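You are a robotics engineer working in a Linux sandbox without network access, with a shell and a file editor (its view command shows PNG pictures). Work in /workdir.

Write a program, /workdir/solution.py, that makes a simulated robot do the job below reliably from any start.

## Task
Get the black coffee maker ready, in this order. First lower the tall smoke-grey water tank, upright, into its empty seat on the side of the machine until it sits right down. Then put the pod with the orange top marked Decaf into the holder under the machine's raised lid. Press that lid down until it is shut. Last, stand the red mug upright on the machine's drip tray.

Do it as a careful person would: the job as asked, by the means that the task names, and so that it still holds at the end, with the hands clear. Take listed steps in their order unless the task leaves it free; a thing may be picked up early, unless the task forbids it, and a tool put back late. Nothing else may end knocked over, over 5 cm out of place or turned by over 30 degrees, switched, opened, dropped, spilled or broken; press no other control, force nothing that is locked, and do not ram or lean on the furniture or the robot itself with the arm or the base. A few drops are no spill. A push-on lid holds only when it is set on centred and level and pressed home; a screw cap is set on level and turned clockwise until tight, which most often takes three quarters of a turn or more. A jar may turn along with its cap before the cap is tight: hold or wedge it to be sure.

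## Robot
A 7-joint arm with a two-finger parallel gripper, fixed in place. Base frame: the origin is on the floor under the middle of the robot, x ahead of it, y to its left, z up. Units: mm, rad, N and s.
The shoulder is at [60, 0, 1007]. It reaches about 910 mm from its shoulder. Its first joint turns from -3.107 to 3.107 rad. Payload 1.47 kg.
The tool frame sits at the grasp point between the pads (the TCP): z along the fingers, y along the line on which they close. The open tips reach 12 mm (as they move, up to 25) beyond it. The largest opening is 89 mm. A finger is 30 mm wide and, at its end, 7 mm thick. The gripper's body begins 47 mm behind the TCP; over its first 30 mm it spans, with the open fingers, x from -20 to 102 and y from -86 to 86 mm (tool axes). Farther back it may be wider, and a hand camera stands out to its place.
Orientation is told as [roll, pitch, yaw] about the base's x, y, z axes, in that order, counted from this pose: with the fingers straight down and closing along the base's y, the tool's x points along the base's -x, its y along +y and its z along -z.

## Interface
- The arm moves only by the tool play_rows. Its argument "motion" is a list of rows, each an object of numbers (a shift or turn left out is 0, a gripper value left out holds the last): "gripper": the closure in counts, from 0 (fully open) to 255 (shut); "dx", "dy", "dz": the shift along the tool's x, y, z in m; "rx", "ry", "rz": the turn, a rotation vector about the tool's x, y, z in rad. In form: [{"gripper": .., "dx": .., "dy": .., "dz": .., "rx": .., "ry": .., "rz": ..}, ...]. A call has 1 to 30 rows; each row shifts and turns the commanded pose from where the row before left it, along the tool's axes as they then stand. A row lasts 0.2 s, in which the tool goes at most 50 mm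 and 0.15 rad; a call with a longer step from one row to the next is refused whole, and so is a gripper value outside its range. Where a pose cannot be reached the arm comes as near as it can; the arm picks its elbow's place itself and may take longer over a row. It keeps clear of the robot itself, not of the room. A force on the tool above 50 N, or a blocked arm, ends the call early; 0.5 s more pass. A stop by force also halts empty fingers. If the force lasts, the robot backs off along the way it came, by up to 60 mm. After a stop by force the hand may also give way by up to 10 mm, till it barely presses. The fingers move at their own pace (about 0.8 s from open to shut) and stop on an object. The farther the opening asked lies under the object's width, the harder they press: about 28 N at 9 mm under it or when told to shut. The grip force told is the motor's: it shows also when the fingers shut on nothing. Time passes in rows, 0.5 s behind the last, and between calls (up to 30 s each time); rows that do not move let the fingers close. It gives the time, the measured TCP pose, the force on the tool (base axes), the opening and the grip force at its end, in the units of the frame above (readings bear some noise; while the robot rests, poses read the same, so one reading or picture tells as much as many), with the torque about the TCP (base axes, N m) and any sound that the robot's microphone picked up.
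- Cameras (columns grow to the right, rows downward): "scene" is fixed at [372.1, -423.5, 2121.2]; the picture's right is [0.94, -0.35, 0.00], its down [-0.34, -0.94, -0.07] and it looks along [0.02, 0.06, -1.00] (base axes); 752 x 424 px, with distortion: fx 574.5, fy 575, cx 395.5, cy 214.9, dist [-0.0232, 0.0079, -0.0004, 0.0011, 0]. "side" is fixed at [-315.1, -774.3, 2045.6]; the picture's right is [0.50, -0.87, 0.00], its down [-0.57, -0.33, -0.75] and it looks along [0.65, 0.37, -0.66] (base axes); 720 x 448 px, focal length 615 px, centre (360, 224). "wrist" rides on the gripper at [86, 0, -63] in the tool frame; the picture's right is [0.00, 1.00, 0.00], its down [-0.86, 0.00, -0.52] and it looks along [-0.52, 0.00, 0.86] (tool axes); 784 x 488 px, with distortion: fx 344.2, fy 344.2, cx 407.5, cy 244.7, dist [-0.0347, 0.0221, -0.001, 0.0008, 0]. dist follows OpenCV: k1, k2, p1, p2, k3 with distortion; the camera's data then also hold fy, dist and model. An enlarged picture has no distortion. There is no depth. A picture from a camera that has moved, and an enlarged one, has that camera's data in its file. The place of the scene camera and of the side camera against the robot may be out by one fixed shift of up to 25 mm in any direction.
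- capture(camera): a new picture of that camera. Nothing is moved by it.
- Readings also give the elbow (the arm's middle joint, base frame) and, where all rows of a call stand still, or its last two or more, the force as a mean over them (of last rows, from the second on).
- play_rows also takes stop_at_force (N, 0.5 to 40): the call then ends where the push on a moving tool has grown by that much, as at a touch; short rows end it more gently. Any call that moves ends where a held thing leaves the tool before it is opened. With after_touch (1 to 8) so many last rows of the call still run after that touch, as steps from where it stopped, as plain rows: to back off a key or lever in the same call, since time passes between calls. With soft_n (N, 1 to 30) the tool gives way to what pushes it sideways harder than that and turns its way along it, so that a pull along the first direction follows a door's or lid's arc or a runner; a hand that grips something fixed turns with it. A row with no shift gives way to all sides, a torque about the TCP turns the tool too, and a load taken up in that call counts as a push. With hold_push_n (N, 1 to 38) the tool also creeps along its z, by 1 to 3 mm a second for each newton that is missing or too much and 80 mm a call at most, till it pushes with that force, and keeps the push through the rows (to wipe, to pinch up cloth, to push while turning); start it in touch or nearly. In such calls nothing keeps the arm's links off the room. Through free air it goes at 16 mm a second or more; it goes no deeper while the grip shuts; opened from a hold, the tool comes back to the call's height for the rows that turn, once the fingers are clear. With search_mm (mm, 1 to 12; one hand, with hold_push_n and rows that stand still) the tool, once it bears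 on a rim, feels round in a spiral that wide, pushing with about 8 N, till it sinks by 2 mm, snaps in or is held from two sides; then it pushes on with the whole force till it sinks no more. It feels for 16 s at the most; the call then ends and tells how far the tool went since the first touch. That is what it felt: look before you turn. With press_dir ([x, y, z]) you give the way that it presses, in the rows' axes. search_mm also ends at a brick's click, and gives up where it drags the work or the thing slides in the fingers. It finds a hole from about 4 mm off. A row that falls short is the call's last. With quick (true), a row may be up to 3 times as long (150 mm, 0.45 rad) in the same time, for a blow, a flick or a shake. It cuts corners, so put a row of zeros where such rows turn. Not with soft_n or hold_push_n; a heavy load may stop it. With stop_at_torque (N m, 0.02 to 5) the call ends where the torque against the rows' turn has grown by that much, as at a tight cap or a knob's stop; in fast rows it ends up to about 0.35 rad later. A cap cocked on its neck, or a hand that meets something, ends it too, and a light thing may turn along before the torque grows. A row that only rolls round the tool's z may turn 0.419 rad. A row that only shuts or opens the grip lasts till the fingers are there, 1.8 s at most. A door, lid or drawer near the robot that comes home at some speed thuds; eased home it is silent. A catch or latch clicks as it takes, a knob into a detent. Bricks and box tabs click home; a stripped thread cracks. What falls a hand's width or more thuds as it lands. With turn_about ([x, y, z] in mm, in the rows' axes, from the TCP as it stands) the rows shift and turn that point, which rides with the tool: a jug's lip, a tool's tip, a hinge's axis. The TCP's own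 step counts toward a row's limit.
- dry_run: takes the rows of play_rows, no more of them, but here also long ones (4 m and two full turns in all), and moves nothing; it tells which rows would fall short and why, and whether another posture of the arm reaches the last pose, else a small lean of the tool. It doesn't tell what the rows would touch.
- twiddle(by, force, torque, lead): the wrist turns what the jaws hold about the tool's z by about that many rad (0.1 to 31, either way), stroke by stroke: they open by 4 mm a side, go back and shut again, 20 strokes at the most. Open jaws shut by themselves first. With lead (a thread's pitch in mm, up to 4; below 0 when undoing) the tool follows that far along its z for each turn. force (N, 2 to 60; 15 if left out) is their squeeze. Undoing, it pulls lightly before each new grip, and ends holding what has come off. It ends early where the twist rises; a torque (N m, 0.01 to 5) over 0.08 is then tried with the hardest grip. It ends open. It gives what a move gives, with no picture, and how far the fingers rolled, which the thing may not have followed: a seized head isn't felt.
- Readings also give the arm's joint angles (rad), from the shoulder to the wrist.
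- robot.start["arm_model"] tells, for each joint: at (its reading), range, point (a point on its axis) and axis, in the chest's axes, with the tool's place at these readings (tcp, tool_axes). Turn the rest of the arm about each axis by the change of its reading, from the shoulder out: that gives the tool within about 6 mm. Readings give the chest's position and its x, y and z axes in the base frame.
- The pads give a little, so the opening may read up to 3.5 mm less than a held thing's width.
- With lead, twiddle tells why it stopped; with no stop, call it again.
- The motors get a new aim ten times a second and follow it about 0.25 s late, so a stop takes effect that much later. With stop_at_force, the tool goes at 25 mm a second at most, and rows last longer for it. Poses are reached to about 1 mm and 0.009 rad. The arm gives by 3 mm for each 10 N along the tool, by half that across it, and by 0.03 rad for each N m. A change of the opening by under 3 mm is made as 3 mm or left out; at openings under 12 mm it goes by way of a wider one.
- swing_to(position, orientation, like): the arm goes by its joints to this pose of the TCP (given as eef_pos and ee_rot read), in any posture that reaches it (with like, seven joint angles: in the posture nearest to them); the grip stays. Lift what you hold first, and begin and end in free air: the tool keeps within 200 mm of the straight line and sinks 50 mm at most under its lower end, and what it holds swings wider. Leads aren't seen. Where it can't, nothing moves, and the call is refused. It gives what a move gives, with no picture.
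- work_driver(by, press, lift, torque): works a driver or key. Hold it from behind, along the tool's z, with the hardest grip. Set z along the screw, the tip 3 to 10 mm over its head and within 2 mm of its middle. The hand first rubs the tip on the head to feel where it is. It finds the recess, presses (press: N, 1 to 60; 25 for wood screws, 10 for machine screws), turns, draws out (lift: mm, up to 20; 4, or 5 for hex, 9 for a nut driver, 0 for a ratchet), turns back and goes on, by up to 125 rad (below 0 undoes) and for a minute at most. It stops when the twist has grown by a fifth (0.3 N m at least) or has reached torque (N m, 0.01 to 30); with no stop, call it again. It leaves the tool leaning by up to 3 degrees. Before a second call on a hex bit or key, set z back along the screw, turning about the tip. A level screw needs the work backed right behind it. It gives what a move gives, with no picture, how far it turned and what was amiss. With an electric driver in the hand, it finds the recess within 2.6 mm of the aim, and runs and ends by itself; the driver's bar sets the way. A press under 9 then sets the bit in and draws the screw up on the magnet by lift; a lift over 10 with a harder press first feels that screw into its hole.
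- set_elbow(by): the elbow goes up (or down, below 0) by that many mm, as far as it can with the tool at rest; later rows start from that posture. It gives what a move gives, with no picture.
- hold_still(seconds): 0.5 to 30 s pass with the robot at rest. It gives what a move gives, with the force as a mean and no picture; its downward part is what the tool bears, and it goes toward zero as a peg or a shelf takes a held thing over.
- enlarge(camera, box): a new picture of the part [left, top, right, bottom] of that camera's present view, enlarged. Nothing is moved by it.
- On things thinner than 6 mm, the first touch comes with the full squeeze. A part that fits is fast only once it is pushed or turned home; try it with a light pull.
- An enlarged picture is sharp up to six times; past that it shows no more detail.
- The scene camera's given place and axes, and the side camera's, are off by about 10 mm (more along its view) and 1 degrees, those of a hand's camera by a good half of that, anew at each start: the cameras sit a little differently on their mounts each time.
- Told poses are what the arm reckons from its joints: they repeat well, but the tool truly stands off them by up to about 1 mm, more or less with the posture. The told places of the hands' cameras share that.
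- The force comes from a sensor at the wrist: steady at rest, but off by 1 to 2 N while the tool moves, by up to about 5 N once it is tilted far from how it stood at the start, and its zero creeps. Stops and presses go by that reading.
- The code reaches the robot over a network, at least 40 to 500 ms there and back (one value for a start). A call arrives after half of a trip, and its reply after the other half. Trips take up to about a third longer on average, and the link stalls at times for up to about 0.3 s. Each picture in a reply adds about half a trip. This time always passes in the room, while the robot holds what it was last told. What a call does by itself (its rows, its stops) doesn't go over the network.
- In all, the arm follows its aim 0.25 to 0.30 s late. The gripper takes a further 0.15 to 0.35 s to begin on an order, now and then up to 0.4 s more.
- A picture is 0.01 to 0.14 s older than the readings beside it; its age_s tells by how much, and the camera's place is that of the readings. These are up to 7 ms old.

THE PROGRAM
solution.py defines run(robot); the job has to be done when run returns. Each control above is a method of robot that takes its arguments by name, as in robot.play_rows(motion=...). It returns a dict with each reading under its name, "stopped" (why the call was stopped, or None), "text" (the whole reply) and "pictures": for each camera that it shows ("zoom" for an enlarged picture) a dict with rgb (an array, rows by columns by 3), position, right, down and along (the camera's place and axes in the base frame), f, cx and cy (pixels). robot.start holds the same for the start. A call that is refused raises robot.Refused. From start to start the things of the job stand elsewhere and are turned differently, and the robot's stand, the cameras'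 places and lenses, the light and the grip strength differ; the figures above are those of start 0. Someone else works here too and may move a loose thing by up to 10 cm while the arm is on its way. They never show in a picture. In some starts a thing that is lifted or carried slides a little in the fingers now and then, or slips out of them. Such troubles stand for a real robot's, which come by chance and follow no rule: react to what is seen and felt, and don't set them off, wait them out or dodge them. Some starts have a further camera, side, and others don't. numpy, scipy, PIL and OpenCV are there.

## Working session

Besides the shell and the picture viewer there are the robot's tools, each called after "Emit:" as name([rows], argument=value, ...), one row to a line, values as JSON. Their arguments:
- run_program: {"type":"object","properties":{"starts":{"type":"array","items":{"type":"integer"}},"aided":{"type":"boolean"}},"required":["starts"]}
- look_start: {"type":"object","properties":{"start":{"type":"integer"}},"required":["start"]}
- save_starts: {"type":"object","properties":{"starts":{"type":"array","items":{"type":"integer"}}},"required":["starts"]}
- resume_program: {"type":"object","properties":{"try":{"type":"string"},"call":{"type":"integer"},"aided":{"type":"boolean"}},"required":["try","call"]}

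Start 0 reads:
t: 0.0
eef_pos: [325.9, -26.5, 1229.2]
ee_rot: [-0.002, 0.002, -0.002]
force: [0.0, 0.0, 0.0]
wrist_torque: [0.0, 0.0, 0.0]
gripper_width: 89.0
grasp_force: 0.0
joint angles: [-0.606, -0.569, 0.272, 1.751, 0.154, 1.941, 2.824]
elbow: [-26.9, 77.0, 1281.1]
chest position: [-0.2, -0.0, 1007.0]
chest axes: [[1.0, 0.0, 0.0], [0.0, 1.0, 0.0], [0.0, 0.0, 1.0]]
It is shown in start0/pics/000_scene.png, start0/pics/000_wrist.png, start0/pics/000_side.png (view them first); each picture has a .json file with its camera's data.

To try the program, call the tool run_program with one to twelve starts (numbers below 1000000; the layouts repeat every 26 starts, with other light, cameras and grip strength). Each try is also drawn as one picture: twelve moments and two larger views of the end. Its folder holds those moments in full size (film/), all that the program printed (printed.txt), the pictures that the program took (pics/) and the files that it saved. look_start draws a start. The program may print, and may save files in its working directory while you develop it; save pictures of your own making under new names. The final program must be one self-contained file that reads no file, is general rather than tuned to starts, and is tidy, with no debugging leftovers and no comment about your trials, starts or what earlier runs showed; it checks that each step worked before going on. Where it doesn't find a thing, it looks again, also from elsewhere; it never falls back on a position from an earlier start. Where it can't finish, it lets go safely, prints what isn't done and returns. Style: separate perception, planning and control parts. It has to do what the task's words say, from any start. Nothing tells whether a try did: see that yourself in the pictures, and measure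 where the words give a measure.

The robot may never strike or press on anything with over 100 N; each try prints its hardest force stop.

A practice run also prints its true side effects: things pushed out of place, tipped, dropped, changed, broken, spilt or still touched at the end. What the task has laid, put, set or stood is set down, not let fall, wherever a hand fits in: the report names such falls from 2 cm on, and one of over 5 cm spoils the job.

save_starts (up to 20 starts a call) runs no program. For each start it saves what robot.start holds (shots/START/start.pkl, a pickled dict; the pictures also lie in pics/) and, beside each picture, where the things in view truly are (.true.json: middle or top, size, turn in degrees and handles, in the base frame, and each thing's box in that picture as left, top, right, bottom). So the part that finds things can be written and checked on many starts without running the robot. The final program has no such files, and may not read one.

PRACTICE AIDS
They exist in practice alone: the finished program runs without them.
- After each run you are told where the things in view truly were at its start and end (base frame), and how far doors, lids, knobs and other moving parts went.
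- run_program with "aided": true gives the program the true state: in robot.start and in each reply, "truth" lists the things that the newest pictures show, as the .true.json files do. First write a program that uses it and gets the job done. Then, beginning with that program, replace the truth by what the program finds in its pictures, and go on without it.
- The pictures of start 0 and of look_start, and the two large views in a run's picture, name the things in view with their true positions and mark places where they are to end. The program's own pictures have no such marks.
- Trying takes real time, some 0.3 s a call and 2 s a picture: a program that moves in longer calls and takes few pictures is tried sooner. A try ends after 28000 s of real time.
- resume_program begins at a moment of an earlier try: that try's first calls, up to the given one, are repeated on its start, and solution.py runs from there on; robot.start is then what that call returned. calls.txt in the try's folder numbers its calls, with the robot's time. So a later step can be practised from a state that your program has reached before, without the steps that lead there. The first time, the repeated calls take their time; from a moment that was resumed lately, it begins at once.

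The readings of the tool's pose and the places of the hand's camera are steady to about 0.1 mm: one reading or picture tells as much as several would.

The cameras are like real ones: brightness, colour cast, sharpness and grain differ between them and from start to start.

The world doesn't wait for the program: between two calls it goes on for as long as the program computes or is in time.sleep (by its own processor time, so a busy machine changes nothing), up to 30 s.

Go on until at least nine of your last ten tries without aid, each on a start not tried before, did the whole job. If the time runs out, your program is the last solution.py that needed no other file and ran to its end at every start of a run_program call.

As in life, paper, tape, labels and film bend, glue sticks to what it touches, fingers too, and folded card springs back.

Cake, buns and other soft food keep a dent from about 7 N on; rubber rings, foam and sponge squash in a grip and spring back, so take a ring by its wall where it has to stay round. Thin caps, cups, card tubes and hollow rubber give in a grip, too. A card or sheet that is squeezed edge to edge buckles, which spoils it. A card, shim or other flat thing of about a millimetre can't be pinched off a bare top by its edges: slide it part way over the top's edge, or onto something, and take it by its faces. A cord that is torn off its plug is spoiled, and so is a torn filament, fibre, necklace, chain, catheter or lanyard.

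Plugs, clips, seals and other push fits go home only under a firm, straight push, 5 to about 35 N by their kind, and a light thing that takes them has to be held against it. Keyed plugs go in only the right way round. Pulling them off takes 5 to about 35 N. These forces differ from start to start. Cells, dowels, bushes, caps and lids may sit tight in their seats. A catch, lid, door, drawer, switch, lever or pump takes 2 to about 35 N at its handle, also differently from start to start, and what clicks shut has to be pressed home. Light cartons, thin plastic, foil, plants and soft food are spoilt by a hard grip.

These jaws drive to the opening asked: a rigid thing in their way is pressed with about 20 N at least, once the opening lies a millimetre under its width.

```bash
cd /workdir; ls -laR . | head -50; for f in start0/pics/*.json; do echo $f; cat $f; echo; done; nproc; free -g; python3 -c "import sys, numpy, scipy, cv2; print(sys.version, numpy.__version__, scipy.__version__, cv2.__version__)"
```

```text
.:
total 16
drwxr-xr-x  4 agent agent 4096 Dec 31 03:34 .
drwxr-xr-x 22 root  root  4096 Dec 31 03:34 ..
drwxr-xr-x  2 agent agent 4096 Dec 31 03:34 pics
drwxr-xr-x  3 agent agent 4096 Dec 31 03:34 start0

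./pics:
total 8
drwxr-xr-x 2 agent agent 4096 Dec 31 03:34 .
drwxr-xr-x 4 agent agent 4096 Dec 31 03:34 ..

./start0:
total 12
drwxr-xr-x 3 agent agent 4096 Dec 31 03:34 .
drwxr-xr-x 4 agent agent 4096 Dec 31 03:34 ..
drwxr-xr-x 2 agent agent 4096 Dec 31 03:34 pics

./start0/pics:
total 1432
drwxr-xr-x 2 agent agent   4096 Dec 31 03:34 .
drwxr-xr-x 3 agent agent   4096 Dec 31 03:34 ..
-rw-r--r-- 1 agent agent    275 Jan  1  1970 000_scene.json
-rw-r--r-- 1 agent agent 440322 Jan  1  1970 000_scene.png
-rw-r--r-- 1 agent agent    198 Jan  1  1970 000_side.json
-rw-r--r-- 1 agent agent 491077 Jan  1  1970 000_side.png
-rw-r--r-- 1 agent agent    272 Jan  1  1970 000_wrist.json
-rw-r--r-- 1 agent agent 510424 Jan  1  1970 000_wrist.png
start0/pics/000_scene.json
{"position": [372.1, -423.5, 2121.2], "right": [0.9384, -0.3456, 0.0], "down": [-0.3448, -0.9363, -0.0664], "along": [0.023, 0.0623, -0.9978], "f": 574.5, "cx": 395.5, "cy": 214.9, "fy": 575.0, "dist": [-0.0232, 0.0079, -0.0004, 0.0011, 0], "model": "radial", "age_s": 0.032}
start0/pics/000_side.json
{"position": [-315.1, -774.3, 2045.6], "right": [0.4996, -0.8662, 0.0], "down": [-0.5734, -0.3307, -0.7496], "along": [0.6493, 0.3745, -0.6619], "f": 615.4, "cx": 360.0, "cy": 224.0, "age_s": 0.018}
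start0/pics/000_wrist.json
{"position": [240.7, -25.6, 1292.8], "right": [0.0016, 1.0, -0.0014], "down": [0.8568, -0.0006, 0.5157], "along": [0.5157, -0.002, -0.8568], "f": 344.2, "cx": 407.5, "cy": 244.7, "fy": 344.2, "dist": [-0.0347, 0.0221, -0.001, 0.0008, 0], "model": "radial", "age_s": 0.028}
2
               total        used        free      shared  buff/cache   available
Mem:               3           0           3           0           0           3
Swap:              0           0           0
3.13.15 (main, Aug  5 2026, 12:25:43) [GCC 15.3.0] 2.3.5 1.16.1 4.12.0
```

View /workdir/start0/pics/000_scene.png

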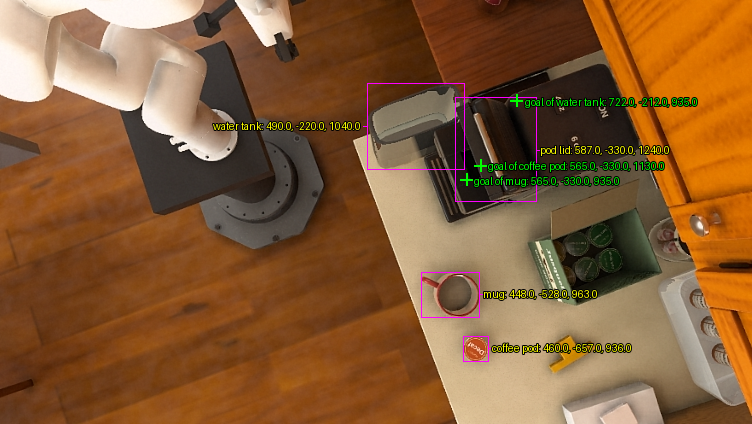

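View /workdir/start0/pics/000_wrist.png

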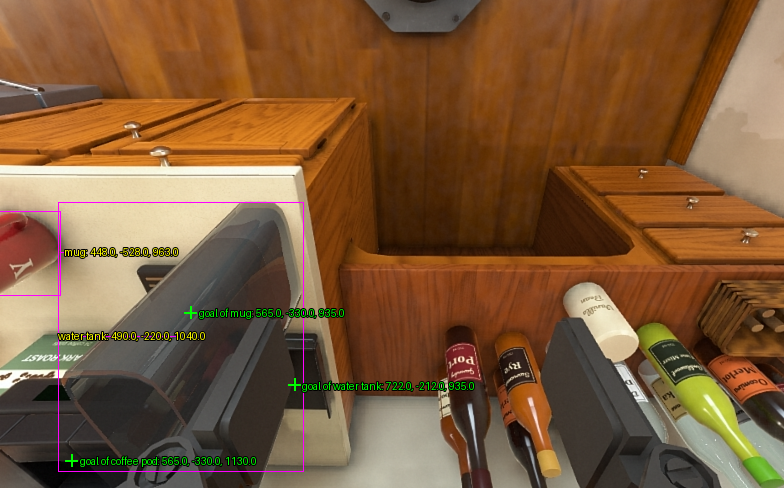

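View /workdir/start0/pics/000_side.png

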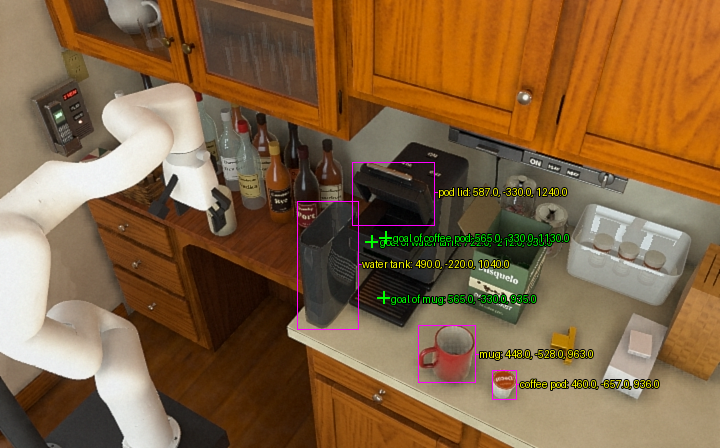

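Emit:
save_starts(starts=[0,1,2,3,4,5,6,7,8,9,10,11,12,13,14,15,16,17,18,19])

```text
shots/0: start.pkl, pics/000_scene.true.json, pics/000_wrist.true.json, pics/000_side.true.json
shots/1: start.pkl, pics/000_scene.true.json, pics/000_wrist.true.json, pics/000_side.true.json
shots/2: start.pkl, pics/000_scene.true.json, pics/000_wrist.true.json, pics/000_side.true.json
shots/3: start.pkl, pics/000_scene.true.json, pics/000_wrist.true.json, pics/000_side.true.json
shots/4: start.pkl, pics/000_scene.true.json, pics/000_wrist.true.json, pics/000_side.true.json
shots/5: start.pkl, pics/000_scene.true.json, pics/000_wrist.true.json, pics/000_side.true.json
shots/6: start.pkl, pics/000_scene.true.json, pics/000_wrist.true.json, pics/000_side.true.json
shots/7: start.pkl, pics/000_scene.true.json, pics/000_wrist.true.json, pics/000_side.true.json
shots/8: start.pkl, pics/000_scene.true.json, pics/000_wrist.true.json, pics/000_side.true.json
shots/9: start.pkl, pics/000_scene.true.json, pics/000_wrist.true.json, pics/000_side.true.json
shots/10: start.pkl, pics/000_scene.true.json, pics/000_wrist.true.json, pics/000_side.true.json
shots/11: start.pkl, pics/000_scene.true.json, pics/000_wrist.true.json, pics/000_side.true.json
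shots/12: start.pkl, pics/000_scene.true.json, pics/000_wrist.true.json, pics/000_side.true.json
shots/13: start.pkl, pics/000_scene.true.json, pics/000_wrist.true.json, pics/000_side.true.json
shots/14: start.pkl, pics/000_scene.true.json, pics/000_wrist.true.json, pics/000_side.true.json
shots/15: start.pkl, pics/000_scene.true.json, pics/000_wrist.true.json, pics/000_side.true.json
shots/16: start.pkl, pics/000_scene.true.json, pics/000_wrist.true.json, pics/000_side.true.json
shots/17: start.pkl, pics/000_scene.true.json, pics/000_wrist.true.json, pics/000_side.true.json
shots/18: start.pkl, pics/000_scene.true.json, pics/000_wrist.true.json, pics/000_side.true.json
shots/19: start.pkl, pics/000_scene.true.json, pics/000_wrist.true.json, pics/000_side.true.json
```

```bash
cd /workdir; ls -R shots | head -40; cat shots/0/pics/*.true.json | head -150
```

```text
shots:
0
1
10
11
12
13
14
15
16
17
18
19
2
3
4
5
6
7
8
9

shots/0:
pics
start.pkl

shots/0/pics:
000_scene.json
000_scene.png
000_scene.true.json
000_side.json
000_side.png
000_side.true.json
000_wrist.json
000_wrist.png
000_wrist.true.json

shots/1:
pics
start.pkl
{"time_s": 0.0, "things": [{"name": "water tank", "centre": [490.0, -220.0, 1040.0], "size": [68.0, 163.0, 250.0], "yaw": -90.0, "tilt": 0, "foot_top_z": [915.0, 1165.0], "box": [367, 83, 464, 169]}, {"name": "water tank seat", "top": [722.0, -212.0, 935.0], "size": [72.0, 170.0], "yaw": -90.0}, {"name": "coffee pod", "centre": [460.0, -657.0, 936.0], "size": [47.0, 45.0, 43.0], "yaw": 126.0, "tilt": 0, "foot_top_z": [915.0, 958.0], "box": [463, 336, 488, 361]}, {"name": "pod holder", "top": [565.0, -330.0, 1130.0], "size": [54.0, 54.0], "yaw": -90.0}, {"name": "pod lid", "centre": [587.0, -330.0, 1240.0], "handles": [[555.0, -330.0, 1300.0]], "moves":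 "turns", "axis": [0.0, 1.0, 0.0], "pivot": [616.0, -325.0, 1193.0], "now": 61.9, "shut_open": [0.0, 75.0], "box": [455, 97, 536, 201]}, {"name": "mug", "centre": [448.0, -528.0, 963.0], "size": [118.0, 82.0, 96.0], "yaw": 135.0, "tilt": 0, "foot_top_z": [915.0, 1011.0], "box": [421, 272, 479, 317]}, {"name": "drip tray", "top": [565.0, -330.0, 935.0], "size": [110.0, 110.0], "yaw": -90.0}]}{"time_s": 0.0, "things": [{"name": "water tank", "centre": [490.0, -220.0, 1040.0], "size": [68.0, 163.0, 250.0], "yaw": -90.0, "tilt": 0, "foot_top_z": [915.0, 1165.0], "box": [297, 201, 358, 329]}, {"name": "water tank seat", "top": [722.0, -212.0, 935.0], "size": [72.0, 170.0], "yaw": -90.0}, {"name": "coffee pod", "centre": [460.0, -657.0, 936.0], "size": [47.0, 45.0, 43.0], "yaw": 126.0, "tilt": 0, "foot_top_z": [915.0, 958.0], "box": [492, 370, 516, 399]}, {"name": "pod holder", "top": [565.0, -330.0, 1130.0], "size": [54.0, 54.0], "yaw": -90.0}, {"name": "pod lid", "centre": [587.0, -330.0, 1240.0], "handles": [[555.0, -330.0, 1300.0]], "moves": "turns", "axis": [0.0, 1.0, 0.0], "pivot": [616.0, -325.0, 1193.0], "now": 61.9, "shut_open": [0.0, 75.0], "box": [352, 162, 434, 225]}, {"name": "mug", "centre": [448.0, -528.0, 963.0], "size": [118.0, 82.0, 96.0], "yaw": 135.0, "tilt": 0, "foot_top_z": [915.0, 1011.0], "box": [418, 325, 475, 382]}, {"name": "drip tray", "top": [565.0, -330.0, 935.0], "size": [110.0, 110.0], "yaw": -90.0}]}{"time_s": 0.0, "things": [{"name": "water tank", "centre": [490.0, -220.0, 1040.0], "size": [68.0, 163.0, 250.0], "yaw": -90.0, "tilt": 0, "foot_top_z": [915.0, 1165.0], "box": [58, 202, 303, 471]}, {"name": "water tank seat", "top": [722.0, -212.0, 935.0], "size": [72.0, 170.0], "yaw": -90.0}, {"name": "coffee pod", "centre": [460.0, -657.0, 936.0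], "size": [47.0, 45.0, 43.0], "yaw": 126.0, "tilt": 0, "foot_top_z": [915.0, 958.0]}, {"name": "pod holder", "top": [565.0, -330.0, 1130.0], "size": [54.0, 54.0], "yaw": -90.0}, {"name": "pod lid", "centre": [587.0, -330.0, 1240.0], "handles": [[555.0, -330.0, 1300.0]], "moves": "turns", "axis": [0.0, 1.0, 0.0], "pivot": [616.0, -325.0, 1193.0], "now": 61.9, "shut_open": [0.0, 75.0]}, {"name": "mug", "centre": [448.0, -528.0, 963.0], "size": [118.0, 82.0, 96.0], "yaw": 135.0, "tilt": 0, "foot_top_z": [915.0, 1011.0], "box": [-2, 211, 60, 295]}, {"name": "drip tray", "top": [565.0, -330.0, 935.0], "size": [110.0, 110.0], "yaw": -90.0}]}
```

Emit:
save_starts(starts=[20,21,22,23,24,25,26,27,28,29,30,31,32,33,34,35,36,37,38,39])

```text
shots/20: start.pkl, pics/000_scene.true.json, pics/000_wrist.true.json, pics/000_side.true.json
shots/21: start.pkl, pics/000_scene.true.json, pics/000_wrist.true.json, pics/000_side.true.json
shots/22: start.pkl, pics/000_scene.true.json, pics/000_wrist.true.json, pics/000_side.true.json
shots/23: start.pkl, pics/000_scene.true.json, pics/000_wrist.true.json, pics/000_side.true.json
shots/24: start.pkl, pics/000_scene.true.json, pics/000_wrist.true.json, pics/000_side.true.json
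shots/25: start.pkl, pics/000_scene.true.json, pics/000_wrist.true.json, pics/000_side.true.json
shots/26: start.pkl, pics/000_scene.true.json, pics/000_wrist.true.json, pics/000_side.true.json
shots/27: start.pkl, pics/000_scene.true.json, pics/000_wrist.true.json, pics/000_side.true.json
shots/28: start.pkl, pics/000_scene.true.json, pics/000_wrist.true.json, pics/000_side.true.json
shots/29: start.pkl, pics/000_scene.true.json, pics/000_wrist.true.json, pics/000_side.true.json
shots/30: start.pkl, pics/000_scene.true.json, pics/000_wrist.true.json, pics/000_side.true.json
shots/31: start.pkl, pics/000_scene.true.json, pics/000_wrist.true.json, pics/000_side.true.json
shots/32: start.pkl, pics/000_scene.true.json, pics/000_wrist.true.json, pics/000_side.true.json
shots/33: start.pkl, pics/000_scene.true.json, pics/000_wrist.true.json, pics/000_side.true.json
shots/34: start.pkl, pics/000_scene.true.json, pics/000_wrist.true.json, pics/000_side.true.json
shots/35: start.pkl, pics/000_scene.true.json, pics/000_wrist.true.json, pics/000_side.true.json
shots/36: start.pkl, pics/000_scene.true.json, pics/000_wrist.true.json, pics/000_side.true.json
shots/37: start.pkl, pics/000_scene.true.json, pics/000_wrist.true.json, pics/000_side.true.json
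shots/38: start.pkl, pics/000_scene.true.json, pics/000_wrist.true.json, pics/000_side.true.json
shots/39: start.pkl, pics/000_scene.true.json, pics/000_wrist.true.json, pics/000_side.true.json
```

```bash
cd /workdir; cat > summ.py <<'E'
import json,glob,pickle,os,sys
import numpy as np
for s in sorted(int(x) for x in os.listdir('shots')):
    st=pickle.load(open(f'shots/{s}/start.pkl','rb'))
    T={}
    for f in glob.glob(f'shots/{s}/pics/*.true.json'):
        for t in json.load(open(f))['things']: T[t['name']]=t
    def g(n):
        t=T.get(n)
        if not t: return n+': --'
        p=t.get('centre',t.get('top'))
        return f"{n[-4:]}:{[int(v) for v in p]} {t.get('yaw',t.get('now'))}"
    print(s,list(st['pictures']),[round(v) for v in st['eef_pos']],' | '.join(g(n) for n in ['water tank','water tank seat','coffee pod','pod holder','pod lid','mug']))
E
python3 summ.py; python3 -c "
import pickle
st=pickle.load(open('shots/0/start.pkl','rb'))
for k,v in st.items():
    if k!='pictures': print(k,repr(v))
print({k:(v if k!='rgb' else v.shape) for k,v in st['pictures']['wrist'].items()})
"
```

```text
0 ['scene', 'wrist', 'side'] [326, -26, 1229] tank:[490, -220, 1040] -90.0 | seat:[722, -212, 935] -90.0 |  pod:[460, -657, 936] 126.0 | lder:[565, -330, 1130] -90.0 |  lid:[587, -330, 1240] 61.9 | mug:[448, -528, 963] 135.0
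1 ['scene', 'wrist', 'side'] [326, -26, 1229] tank:[220, 390, 1040] 0.0 | seat:[212, 622, 935] 0.0 |  pod:[326, 350, 936] 14.0 | lder:[330, 465, 1130] 0.0 |  lid:[330, 487, 1240] 61.9 | mug:[661, 367, 963] 105.0
2 ['scene', 'wrist', 'side'] [316, 78, 1229] tank:[163, 502, 1040] 45.0 | seat:[-7, 660, 935] 45.0 |  pod:[293, 505, 936] -173.0 | lder:[187, 633, 1130] 45.0 |  lid:[172, 648, 1240] 61.9 | mug:[338, 797, 963] -120.0
3 ['scene', 'wrist', 'side'] [315, 79, 1229] tank:[163, 502, 1040] 45.0 | seat:[-7, 660, 935] 45.0 |  pod:[457, 682, 936] 36.0 | lder:[187, 633, 1130] 45.0 |  lid:[172, 648, 1240] 61.9 | mug:[335, 728, 963] -176.0
4 ['scene', 'wrist', 'side'] [325, 33, 1229] tank:[420, 290, 1040] 0.0 | seat:[412, 522, 935] 0.0 |  pod:[550, 204, 936] -71.0 | lder:[530, 365, 1130] 0.0 |  lid:[530, 387, 1240] 61.9 | mug:[931, 227, 963] 168.0
5 ['scene', 'wrist', 'side'] [325, 33, 1229] tank:[420, 290, 1040] 0.0 | water tank seat: -- |  pod:[657, 359, 936] -56.0 | lder:[530, 365, 1130] 0.0 |  lid:[530, 387, 1240] 61.9 | mug:[908, 275, 963] 29.0
6 ['scene', 'wrist', 'side'] [327, -14, 1229] tank:[562, -63, 1040] -134.0 | seat:[731, 148, 935] -45.0 |  pod:[819, -191, 936] -102.0 | lder:[704, -46, 1130] -45.0 |  lid:[719, -31, 1240] 61.9 | mug:[775, -322, 963] 52.0
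7 ['scene', 'wrist', 'side'] [319, -62, 1229] tank:[320, 390, 1040] 0.0 | seat:[312, 622, 935] 0.0 |  pod:[523, 318, 936] -107.0 | lder:[430, 465, 1130] 0.0 |  lid:[430, 487, 1240] 61.9 | mug:[700, 331, 963] 109.0
8 ['scene', 'wrist', 'side'] [314, 82, 1229] tank:[440, -270, 1040] -90.0 | seat:[672, -262, 935] -90.0 |  pod:[482, -531, 936] -123.0 | pod holder: -- |  lid:[537, -380, 1240] 61.9 | mug:[389, -677, 963] 152.0
9 ['scene', 'wrist', 'side'] [324, 45, 1229] tank:[120, 490, 1040] 0.0 | seat:[112, 722, 935] 0.0 |  pod:[239, 434, 936] -161.0 | lder:[230, 565, 1130] 0.0 |  lid:[230, 587, 1240] 61.9 | mug:[458, 550, 963] -100.0
10 ['scene', 'wrist', 'side'] [324, 36, 1230] tank:[320, 290, 1040] 0.0 | water tank seat: -- |  pod:[468, 247, 936] 38.0 | pod holder: -- |  lid:[430, 387, 1240] 61.9 | mug:[813, 227, 963] 1.0
11 ['scene', 'wrist', 'side'] [320, -62, 1229] tank:[320, 390, 1040] 0.0 | seat:[312, 622, 935] 0.0 |  pod:[591, 304, 936] 90.0 | lder:[430, 465, 1130] 0.0 |  lid:[430, 487, 1240] 61.9 | mug:[717, 406, 963] -72.0
12 ['scene', 'wrist', 'side'] [426, 77, 1229] tank:[573, -163, 1040] -45.0 | seat:[731, 7, 935] -45.0 |  pod:[634, -286, 936] 155.0 | lder:[704, -187, 1130] -45.0 |  lid:[719, -172, 1240] 61.9 | mug:[772, -376, 963] 5.0
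13 ['scene', 'wrist', 'side'] [310, 95, 1229] tank:[270, 440, 1040] 0.0 | seat:[262, 672, 935] 0.0 |  pod:[645, 350, 936] 22.0 | pod holder: -- |  lid:[380, 537, 1240] 61.9 | mug:[662, 468, 963] 7.0
14 ['scene', 'wrist', 'side'] [326, -20, 1229] tank:[220, 390, 1040] 0.0 | seat:[212, 622, 935] 0.0 |  pod:[319, 350, 936] -40.0 | lder:[330, 465, 1130] 0.0 |  lid:[330, 487, 1240] 61.9 | mug:[542, 388, 963] 165.0
15 ['scene', 'wrist', 'side'] [325, 33, 1229] tank:[420, 290, 1040] 0.0 | seat:[412, 522, 935] 0.0 |  pod:[833, 237, 936] 94.0 | lder:[530, 365, 1130] 0.0 |  lid:[530, 387, 1240] 61.9 | mug:[726, 377, 963] 175.0
16 ['scene', 'wrist', 'side'] [319, -65, 1229] tank:[320, 390, 1040] 0.0 | seat:[312, 622, 935] 0.0 |  pod:[611, 303, 936] 103.0 | lder:[430, 465, 1130] 0.0 |  lid:[430, 487, 1240] 61.9 | mug:[729, 351, 963] -95.0
17 ['scene', 'wrist', 'side'] [313, 86, 1230] tank:[440, -116, 1040] -143.0 | seat:[590, 148, 935] -45.0 |  pod:[767, -255, 936] 146.0 | lder:[562, -46, 1130] -45.0 |  lid:[577, -31, 1240] 61.9 | mug:[677, -362, 963] 119.0
18 ['scene', 'wrist', 'side'] [318, -64, 1230] tank:[337, 339, 1040] 84.0 | seat:[312, 622, 935] 0.0 |  pod:[713, 325, 936] 151.0 | lder:[430, 465, 1130] 0.0 |  lid:[430, 487, 1240] 61.9 | mug:[642, 458, 963] 37.0
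19 ['scene', 'wrist', 'side'] [326, 33, 1229] tank:[420, 290, 1040] 0.0 | water tank seat: -- |  pod:[721, 289, 936] -80.0 | lder:[530, 365, 1130] 0.0 |  lid:[530, 387, 1240] 61.9 | mug:[905, 218, 963] 164.0
20 ['scene', 'wrist', 'side'] [321, -56, 1230] tank:[490, -320, 1040] -90.0 | seat:[722, -312, 935] -90.0 |  pod:[408, -527, 936] 14.0 | lder:[565, -430, 1130] -90.0 |  lid:[587, -430, 1240] 61.9 | mug:[438, -785, 963] 148.0
21 ['scene', 'wrist', 'side'] [327, -9, 1230] tank:[270, 540, 1040] 0.0 | seat:[262, 772, 935] 0.0 |  pod:[534, 501, 936] -172.0 | lder:[380, 615, 1130] 0.0 |  lid:[380, 637, 1240] 61.9 | mug:[657, 487, 963] 160.0
22 ['scene', 'wrist', 'side'] [325, -32, 1230] tank:[502, -21, 1040] -45.0 | seat:[660, 148, 935] -45.0 |  pod:[585, -184, 936] -28.0 | lder:[633, -46, 1130] -45.0 |  lid:[648, -31, 1240] 61.9 | mug:[782, -295, 963] -6.0
23 ['scene', 'wrist', 'side'] [316, 78, 1230] tank:[163, 502, 1040] 45.0 | seat:[-7, 660, 935] 45.0 |  pod:[364, 797, 936] -81.0 | lder:[187, 633, 1130] 45.0 |  lid:[172, 648, 1240] 61.9 | mug:[487, 762, 963] -32.0
24 ['scene', 'wrist', 'side'] [314, 83, 1229] tank:[440, -270, 1040] -90.0 | seat:[672, -262, 935] -90.0 |  pod:[350, -597, 936] -52.0 | lder:[515, -380, 1130] -90.0 |  lid:[537, -380, 1240] 61.9 | mug:[506, -565, 963] -75.0
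25 ['scene', 'wrist', 'side'] [326, -18, 1229] tank:[540, -270, 1040] -90.0 | seat:[772, -262, 935] -90.0 |  pod:[497, -384, 936] -44.0 | pod holder: -- |  lid:[637, -380, 1240] 61.9 | mug:[577, -599, 963] -159.0
26 ['scene', 'wrist', 'side'] [326, -26, 1229] tank:[490, -220, 1040] -90.0 | seat:[722, -212, 935] -90.0 |  pod:[460, -657, 936] 126.0 | lder:[565, -330, 1130] -90.0 |  lid:[587, -330, 1240] 61.9 | mug:[448, -528, 963] 135.0
27 ['scene', 'wrist', 'side'] [325, -25, 1230] tank:[220, 390, 1040] 0.0 | seat:[212, 622, 935] 0.0 |  pod:[326, 350, 936] 14.0 | lder:[330, 465, 1130] 0.0 |  lid:[330, 487, 1240] 61.9 | mug:[661, 367, 963] 105.0
28 ['scene', 'wrist', 'side'] [316, 78, 1229] tank:[163, 502, 1040] 45.0 | seat:[-7, 660, 935] 45.0 |  pod:[293, 505, 936] -173.0 | lder:[187, 633, 1130] 45.0 |  lid:[172, 648, 1240] 61.9 | mug:[338, 797, 963] -120.0
29 ['scene', 'wrist', 'side'] [316, 78, 1230] tank:[163, 502, 1040] 45.0 | seat:[-7, 660, 935] 45.0 |  pod:[457, 682, 936] 36.0 | lder:[187, 633, 1130] 45.0 |  lid:[172, 648, 1240] 61.9 | mug:[335, 728, 963] -176.0
30 ['scene', 'wrist', 'side'] [325, 33, 1230] tank:[420, 290, 1040] 0.0 | seat:[412, 522, 935] 0.0 |  pod:[550, 204, 936] -71.0 | lder:[530, 365, 1130] 0.0 |  lid:[530, 387, 1240] 61.9 | mug:[931, 227, 963] 168.0
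31 ['scene', 'wrist', 'side'] [325, 33, 1229] tank:[420, 290, 1040] 0.0 | seat:[412, 522, 935] 0.0 |  pod:[657, 359, 936] -56.0 | lder:[530, 365, 1130] 0.0 |  lid:[530, 387, 1240] 61.9 | mug:[908, 275, 963] 29.0
32 ['scene', 'wrist', 'side'] [327, -14, 1229] tank:[562, -63, 1040] -134.0 | seat:[731, 148, 935] -45.0 |  pod:[819, -191, 936] -102.0 | lder:[704, -46, 1130] -45.0 |  lid:[719, -31, 1240] 61.9 | mug:[775, -322, 963] 52.0
33 ['scene', 'wrist', 'side'] [320, -62, 1230] tank:[320, 390, 1040] 0.0 | seat:[312, 622, 935] 0.0 |  pod:[523, 318, 936] -107.0 | lder:[430, 465, 1130] 0.0 |  lid:[430, 487, 1240] 61.9 | mug:[700, 331, 963] 109.0
34 ['scene', 'wrist', 'side'] [314, 82, 1230] tank:[440, -270, 1040] -90.0 | seat:[672, -262, 935] -90.0 |  pod:[482, -531, 936] -123.0 | lder:[515, -380, 1130] -90.0 |  lid:[537, -380, 1240] 61.9 | mug:[389, -677, 963] 152.0
35 ['scene', 'wrist', 'side'] [323, 45, 1229] tank:[120, 490, 1040] 0.0 | seat:[112, 722, 935] 0.0 |  pod:[239, 434, 936] -161.0 | lder:[230, 565, 1130] 0.0 |  lid:[230, 587, 1240] 61.9 | mug:[458, 550, 963] -100.0
36 ['scene', 'wrist', 'side'] [325, 35, 1229] tank:[320, 290, 1040] 0.0 | water tank seat: -- |  pod:[468, 247, 936] 38.0 | lder:[430, 365, 1130] 0.0 |  lid:[430, 387, 1240] 61.9 | mug:[813, 227, 963] 1.0
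37 ['scene', 'wrist', 'side'] [319, -62, 1230] tank:[320, 390, 1040] 0.0 | seat:[312, 622, 935] 0.0 |  pod:[591, 304, 936] 90.0 | lder:[430, 465, 1130] 0.0 |  lid:[430, 487, 1240] 61.9 | mug:[717, 406, 963] -72.0
38 ['scene', 'wrist', 'side'] [426, 76, 1229] tank:[573, -163, 1040] -45.0 | seat:[731, 7, 935] -45.0 |  pod:[634, -286, 936] 155.0 | lder:[704, -187, 1130] -45.0 |  lid:[719, -172, 1240] 61.9 | mug:[772, -376, 963] 5.0
39 ['scene', 'wrist', 'side'] [310, 95, 1230] tank:[270, 440, 1040] 0.0 | seat:[262, 672, 935] 0.0 |  pod:[645, 350, 936] 22.0 | lder:[380, 515, 1130] 0.0 |  lid:[380, 537, 1240] 61.9 | mug:[662, 468, 963] 7.0
stopped None
text 't: 0.0\neef_pos: [325.9, -26.5, 1229.2]\nee_rot: [-0.002, 0.002, -0.002]\nforce: [0.0, 0.0, 0.0]\nwrist_torque: [0.0, 0.0, 0.0]\ngripper_width: 89.0\ngrasp_force: 0.0\njoint angles: [-0.606, -0.569, 0.272, 1.751, 0.154, 1.941, 2.824]\nelbow: [-26.9, 77.0, 1281.1]\nchest position: [-0.2, -0.0, 1007.0]\nchest axes: [[1.0, 0.0, 0.0], [0.0, 1.0, 0.0], [0.0, 0.0, 1.0]]'
t 0.0
eef_pos [325.9, -26.5, 1229.2]
ee_rot [-0.002, 0.002, -0.002]
force [0.0, 0.0, 0.0]
wrist_torque [0.0, 0.0, 0.0]
gripper_width 89.0
grasp_force 0.0
joint angles [-0.606, -0.569, 0.272, 1.751, 0.154, 1.941, 2.824]
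elbow [-26.9, 77.0, 1281.1]
chest position [-0.2, -0.0, 1007.0]
chest axes [[1.0, 0.0, 0.0], [0.0, 1.0, 0.0], [0.0, 0.0, 1.0]]
arm_model {'at': [-0.60528, -0.56968, 0.27192, 1.74987, 0.15429, 1.94098, 2.82464], 'range': [[-3.05433, 3.05433], [-2.02458, 2.05949], [-3.05433, 3.05433], [-0.05236, 3.15905], [-3.05433, 3.05433], [-1.65806, 3.10669], [-3.05433, 3.05433]], 'point': [[60.0, 0.0, 0.0], [60.0, 0.0, 0.0], [-69.9, 89.9, 246.7], [-26.9, 77.3, 274.0], [254.0, -2.5, 469.1], [254.0, -2.5, 469.1], [326.0, -26.4, 372.0]], 'axis': [[0.0, 0.0, 1.0], [0.5689, 0.8224, 0.0], [-0.4435, 0.3068, 0.8421], [0.3621, 0.9208, -0.1448], [0.8858, -0.2915, 0.3611], [0.3131, 0.9497, -0.0015], [-0.0011, -0.0012, -1.0]], 'slides': [False, False, False, False, False, False, False], 'tcp': [325.9, -26.6, 222.2], 'tool_axes': [[-1.0, 0.0016, 0.0011], [0.0016, 1.0, -0.0012], [-0.0011, -0.0012, -1.0]]}
{'position': array([ 240.7,  -25.6, 1292.8]), 'right': array([ 0.0016,  1.    , -0.0014]), 'down': array([ 8.568e-01, -6.000e-04,  5.157e-01]), 'along': array([ 0.5157, -0.002 , -0.8568]), 'f': 344.2, 'cx': 407.5, 'cy': 244.7, 'fy': 344.2, 'dist': array([-0.0347,  0.0221, -0.001 ,  0.0008,  0.    ]), 'model': 'radial', 'age_s': 0.028, 'rgb': (488, 784, 3)}
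```

```bash
cd /workdir; mkdir -p v; cat > mont.py <<'E'
import pickle,sys,cv2,numpy as np
def mont(ims,cols,w,out,labels=None):
    t=[]
    for i,im in enumerate(ims):
        h=int(im.shape[0]*w/im.shape[1]); x=cv2.resize(im,(w,h),interpolation=cv2.INTER_AREA if w<im.shape[1] else cv2.INTER_CUBIC)
        if labels: cv2.putText(x,str(labels[i]),(3,16),0,0.55,(255,255,0),2)
        t.append(x)
    H=max(x.shape[0] for x in t); rows=(len(t)+cols-1)//cols
    M=np.zeros((rows*H,cols*w,3),np.uint8)
    for i,x in enumerate(t): M[(i//cols)*H:(i//cols)*H+x.shape[0],(i%cols)*w:(i%cols+1)*w]=x
    cv2.imwrite(out,M[:,:,::-1])
if __name__=='__main__':
    cam=sys.argv[1]; ss=eval(sys.argv[2]); 
    mont([pickle.load(open(f'shots/{s}/start.pkl','rb'))['pictures'][cam]['rgb'] for s in ss],int(sys.argv[3]),int(sys.argv[4]),'v/m.png',list(ss))
E
python3 mont.py scene "range(1,17)" 4 480; cp v/m.png v/m1.png; python3 mont.py side "range(1,17)" 4 480
```

```text
(no output)
```

View /workdir/v/m1.png

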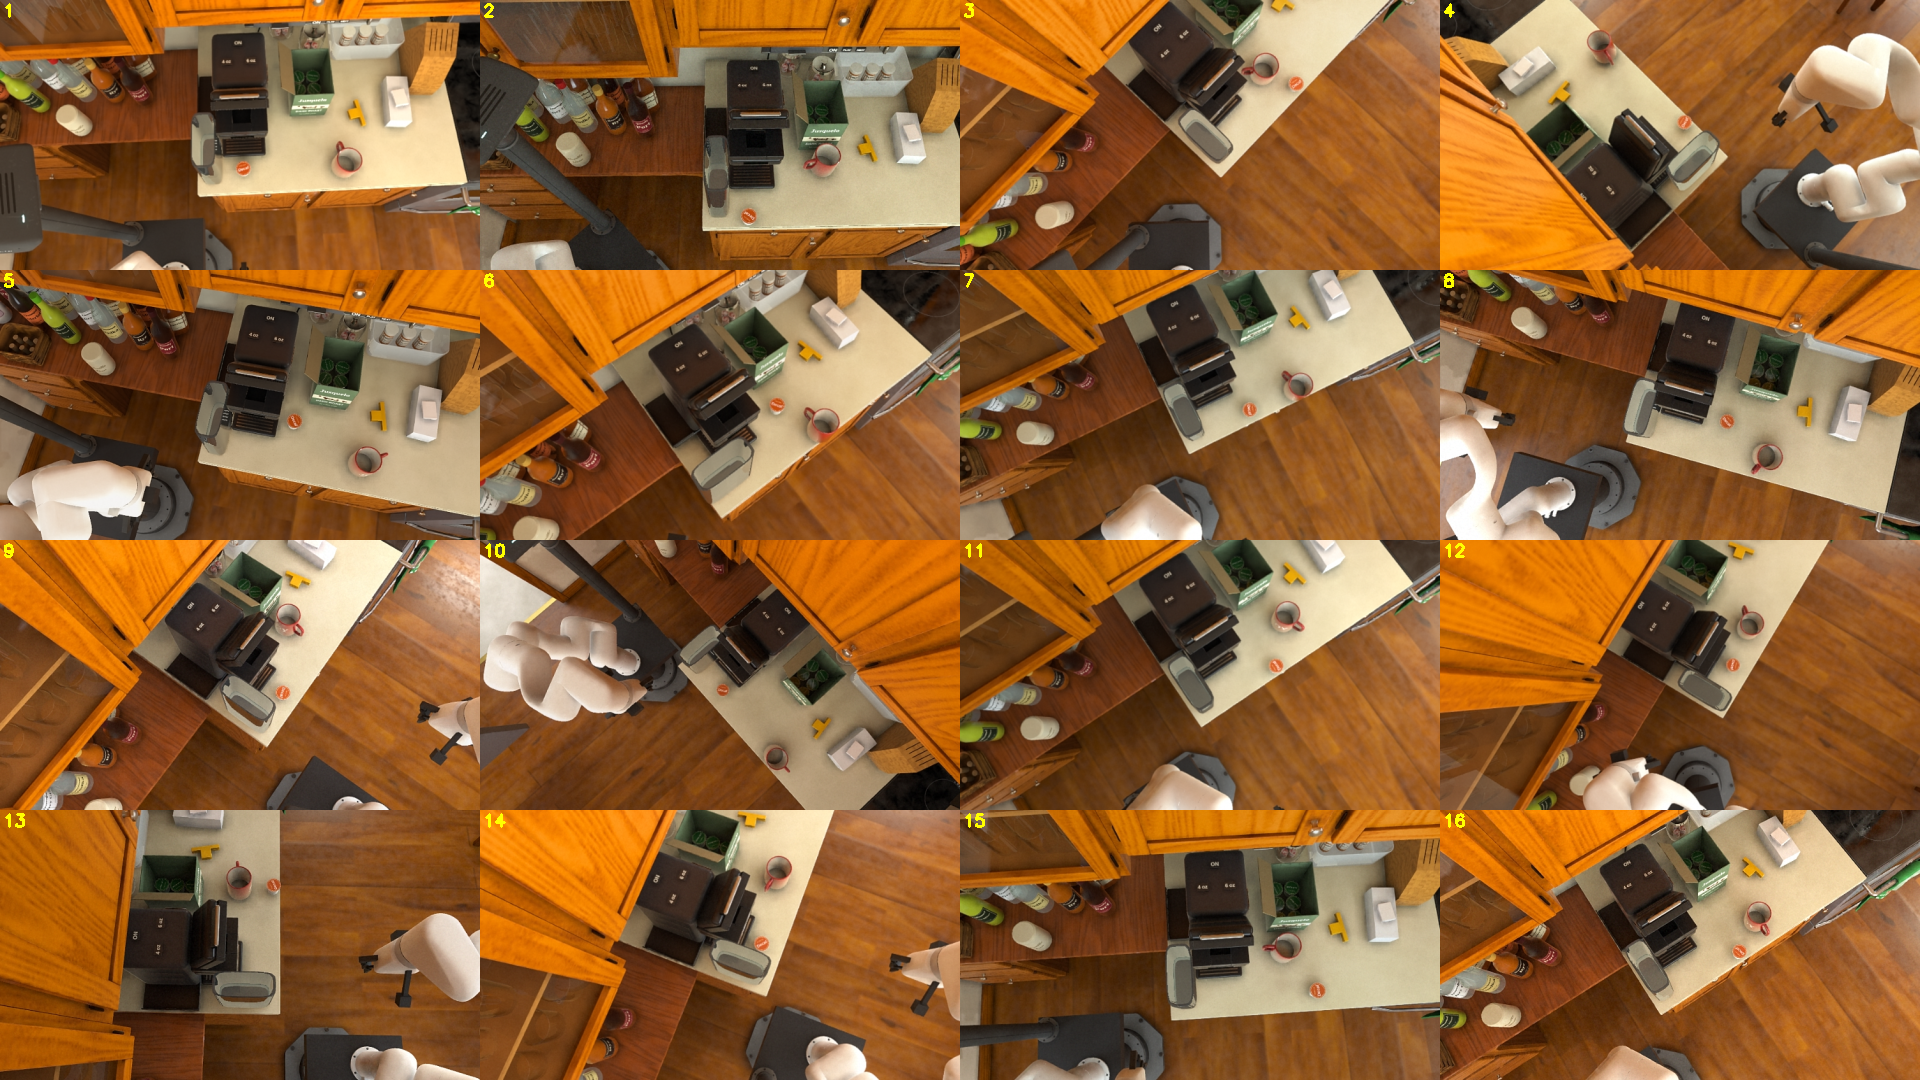

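View /workdir/v/m.png

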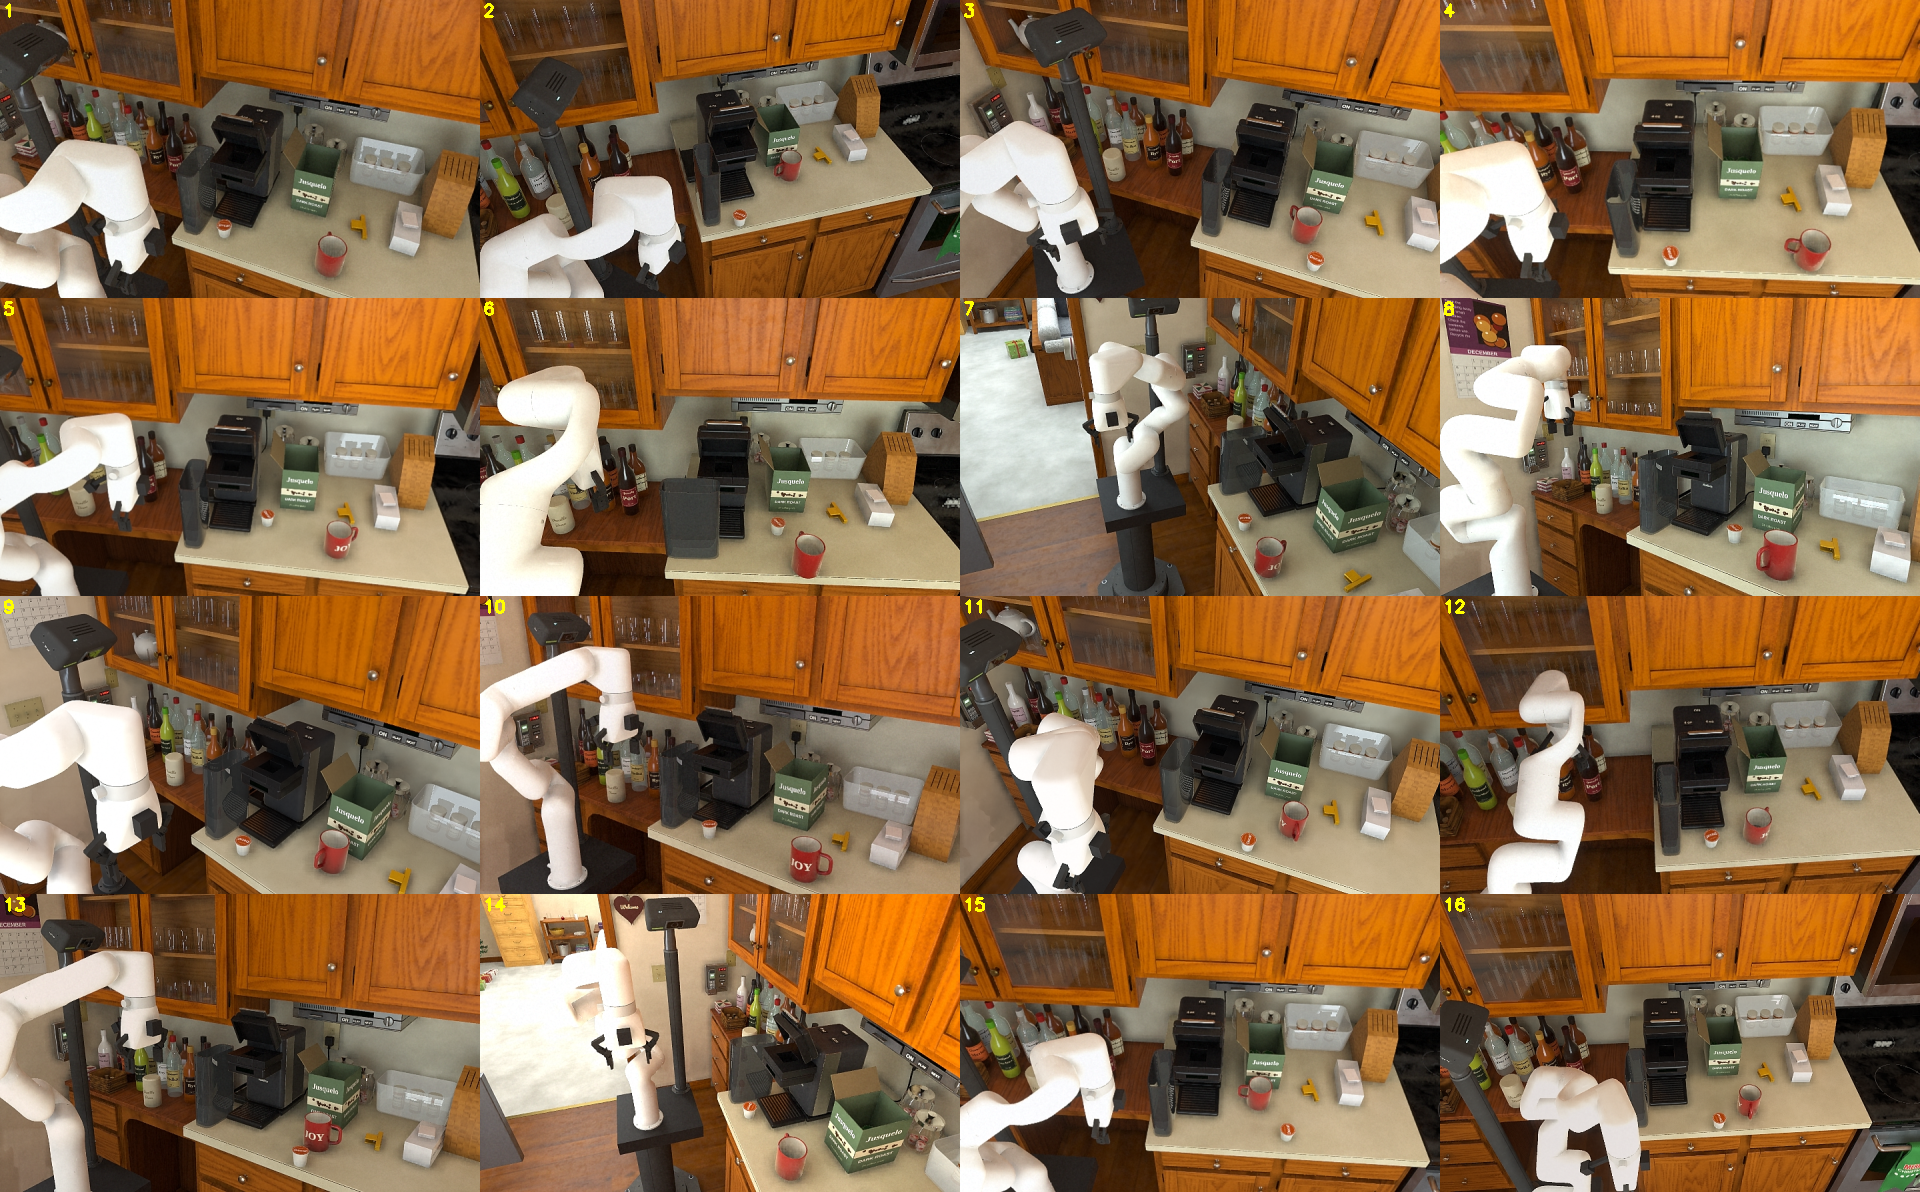

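```bash
cd /workdir; cat > tr.py <<'E'
import json,glob,pickle,os,sys
import numpy as np
def truth(s):
    T={}
    for f in glob.glob(f'/workdir/shots/{s}/pics/*.true.json'):
        for t in json.load(open(f))['things']: T[t['name']]=t
    return T
def mframe(s):
    T=truth(s)
    t=T.get('drip tray') or T.get('pod holder')
    return np.array(t['top'][:2]),np.radians(t['yaw'])
def start(s): return pickle.load(open(f'/workdir/shots/{s}/start.pkl','rb'))
if __name__=='__main__':
  for s in range(26):
    T=truth(s); o,a=mframe(s); R=np.array([[np.cos(a),np.sin(a)],[-np.sin(a),np.cos(a)]])
    f=lambda p:np.round(R@(np.array(p[:2])-o)).astype(int).tolist()
    st=start(s); w=lambda d:int((d-np.degrees(a)+180)%360-180)
    print(s,'shoulder',f([60,0]),'robot yaw',w(0),'tank',f(T['water tank']['centre']),w(T['water tank']['yaw']),'pod',f(T['coffee pod']['centre']),'mug',f(T['mug']['centre']),w(T['mug']['yaw']),T['mug']['size'],'tcp',f(st['eef_pos']),'cam',f(st['pictures']['scene']['position']),int(st['pictures']['scene']['position'][2]))
E
python3 tr.py
```

```text
0 shoulder [-330, -505] robot yaw 90 tank [-110, -75] 0 pod [327, -105] mug [198, -117] -135 [118.0, 82.0, 96.0] tcp [-304, -239] cam [93, -193] 2121
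1 shoulder [-270, -465] robot yaw 0 tank [-110, -75] 0 pod [-4, -115] mug [331, -98] 105 [118.0, 82.0, 96.0] tcp [-4, -491] cam [18, -383] 2171
2 shoulder [-537, -358] robot yaw -45 tank [-110, -76] 0 pod [-16, -165] mug [223, 9] -165 [118.0, 82.0, 96.0] tcp [-302, -484] cam [-72, -480] 2102
3 shoulder [-537, -358] robot yaw -45 tank [-110, -76] 0 pod [226, -156] mug [172, -37] 139 [118.0, 82.0, 96.0] tcp [-301, -482] cam [-179, -152] 2162
4 shoulder [-470, -365] robot yaw 0 tank [-110, -75] 0 pod [20, -161] mug [401, -138] 168 [118.0, 82.0, 96.0] tcp [-205, -332] cam [-234, 45] 2107
5 shoulder [-470, -365] robot yaw 0 tank [-110, -75] 0 pod [127, -6] mug [378, -90] 29 [118.0, 82.0, 96.0] tcp [-205, -332] cam [67, -338] 2109
6 shoulder [-488, -423] robot yaw 45 tank [-88, -112] -89 pod [184, -21] mug [245, -145] 97 [118.0, 82.0, 96.0] tcp [-290, -244] cam [-196, -288] 2047
7 shoulder [-370, -465] robot yaw 0 tank [-110, -75] 0 pod [93, -147] mug [270, -134] 109 [118.0, 82.0, 96.0] tcp [-111, -527] cam [-92, -220] 2196
8 shoulder [-380, -455] robot yaw 90 tank [-110, -75] 0 pod [151, -33] mug [297, -126] -118 [118.0, 82.0, 96.0] tcp [-462, -201] cam [37, -145] 2175
9 shoulder [-170, -565] robot yaw 0 tank [-110, -75] 0 pod [9, -131] mug [228, -15] -100 [118.0, 82.0, 96.0] tcp [94, -520] cam [-282, -229] 2150
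10 shoulder [-370, -365] robot yaw 0 tank [-110, -75] 0 pod [38, -118] mug [383, -138] 1 [118.0, 82.0, 96.0] tcp [-106, -329] cam [99, -122] 2155
11 shoulder [-370, -465] robot yaw 0 tank [-110, -75] 0 pod [161, -161] mug [287, -59] -72 [118.0, 82.0, 96.0] tcp [-110, -526] cam [-124, -213] 2193
12 shoulder [-588, -323] robot yaw 45 tank [-110, -76] 0 pod [21, -120] mug [182, -86] 50 [118.0, 82.0, 96.0] tcp [-383, -10] cam [-119, -61] 2102
13 shoulder [-320, -515] robot yaw 0 tank [-110, -75] 0 pod [265, -165] mug [282, -47] 7 [118.0, 82.0, 96.0] tcp [-70, -420] cam [-270, -87] 2122
14 shoulder [-270, -465] robot yaw 0 tank [-110, -75] 0 pod [-11, -115] mug [212, -77] 165 [118.0, 82.0, 96.0] tcp [-4, -485] cam [-244, -113] 2152
15 shoulder [-470, -365] robot yaw 0 tank [-110, -75] 0 pod [303, -128] mug [196, 12] 175 [118.0, 82.0, 96.0] tcp [-205, -332] cam [-42, -186] 2121
16 shoulder [-370, -465] robot yaw 0 tank [-110, -75] 0 pod [181, -162] mug [299, -114] -95 [118.0, 82.0, 96.0] tcp [-111, -530] cam [-108, -296] 2187
17 shoulder [-387, -322] robot yaw 45 tank [-37, -136] -98 pod [293, -3] mug [305, -142] 164 [118.0, 82.0, 96.0] tcp [-269, -83] cam [-121, -279] 2081
18 shoulder [-370, -465] robot yaw 0 tank [-93, -126] 84 pod [283, -140] mug [212, -7] 37 [118.0, 82.0, 96.0] tcp [-112, -529] cam [-267, -152] 2162
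19 shoulder [-470, -365] robot yaw 0 tank [-110, -75] 0 pod [191, -76] mug [375, -147] 164 [118.0, 82.0, 96.0] tcp [-204, -332] cam [105, -117] 2154
20 shoulder [-430, -505] robot yaw 90 tank [-110, -75] 0 pod [97, -157] mug [355, -127] -122 [118.0, 82.0, 96.0] tcp [-374, -244] cam [-330, -132] 2089
21 shoulder [-320, -615] robot yaw 0 tank [-110, -75] 0 pod [154, -114] mug [277, -128] 160 [118.0, 82.0, 96.0] tcp [-53, -624] cam [-57, -510] 2192
22 shoulder [-438, -373] robot yaw 45 tank [-110, -75] 0 pod [64, -132] mug [281, -71] 39 [118.0, 82.0, 96.0] tcp [-228, -208] cam [-259, -71] 2080
23 shoulder [-537, -358] robot yaw -45 tank [-110, -76] 0 pod [241, -9] mug [303, -121] -77 [118.0, 82.0, 96.0] tcp [-301, -483] cam [-165, -195] 2167
24 shoulder [-380, -455] robot yaw 90 tank [-110, -75] 0 pod [217, -165] mug [185, -9] 15 [118.0, 82.0, 96.0] tcp [-463, -201] cam [-330, -284] 2101
25 shoulder [-380, -555] robot yaw 90 tank [-110, -75] 0 pod [4, -118] mug [219, -38] -69 [118.0, 82.0, 96.0] tcp [-362, -289] cam [-179, -110] 2107
```

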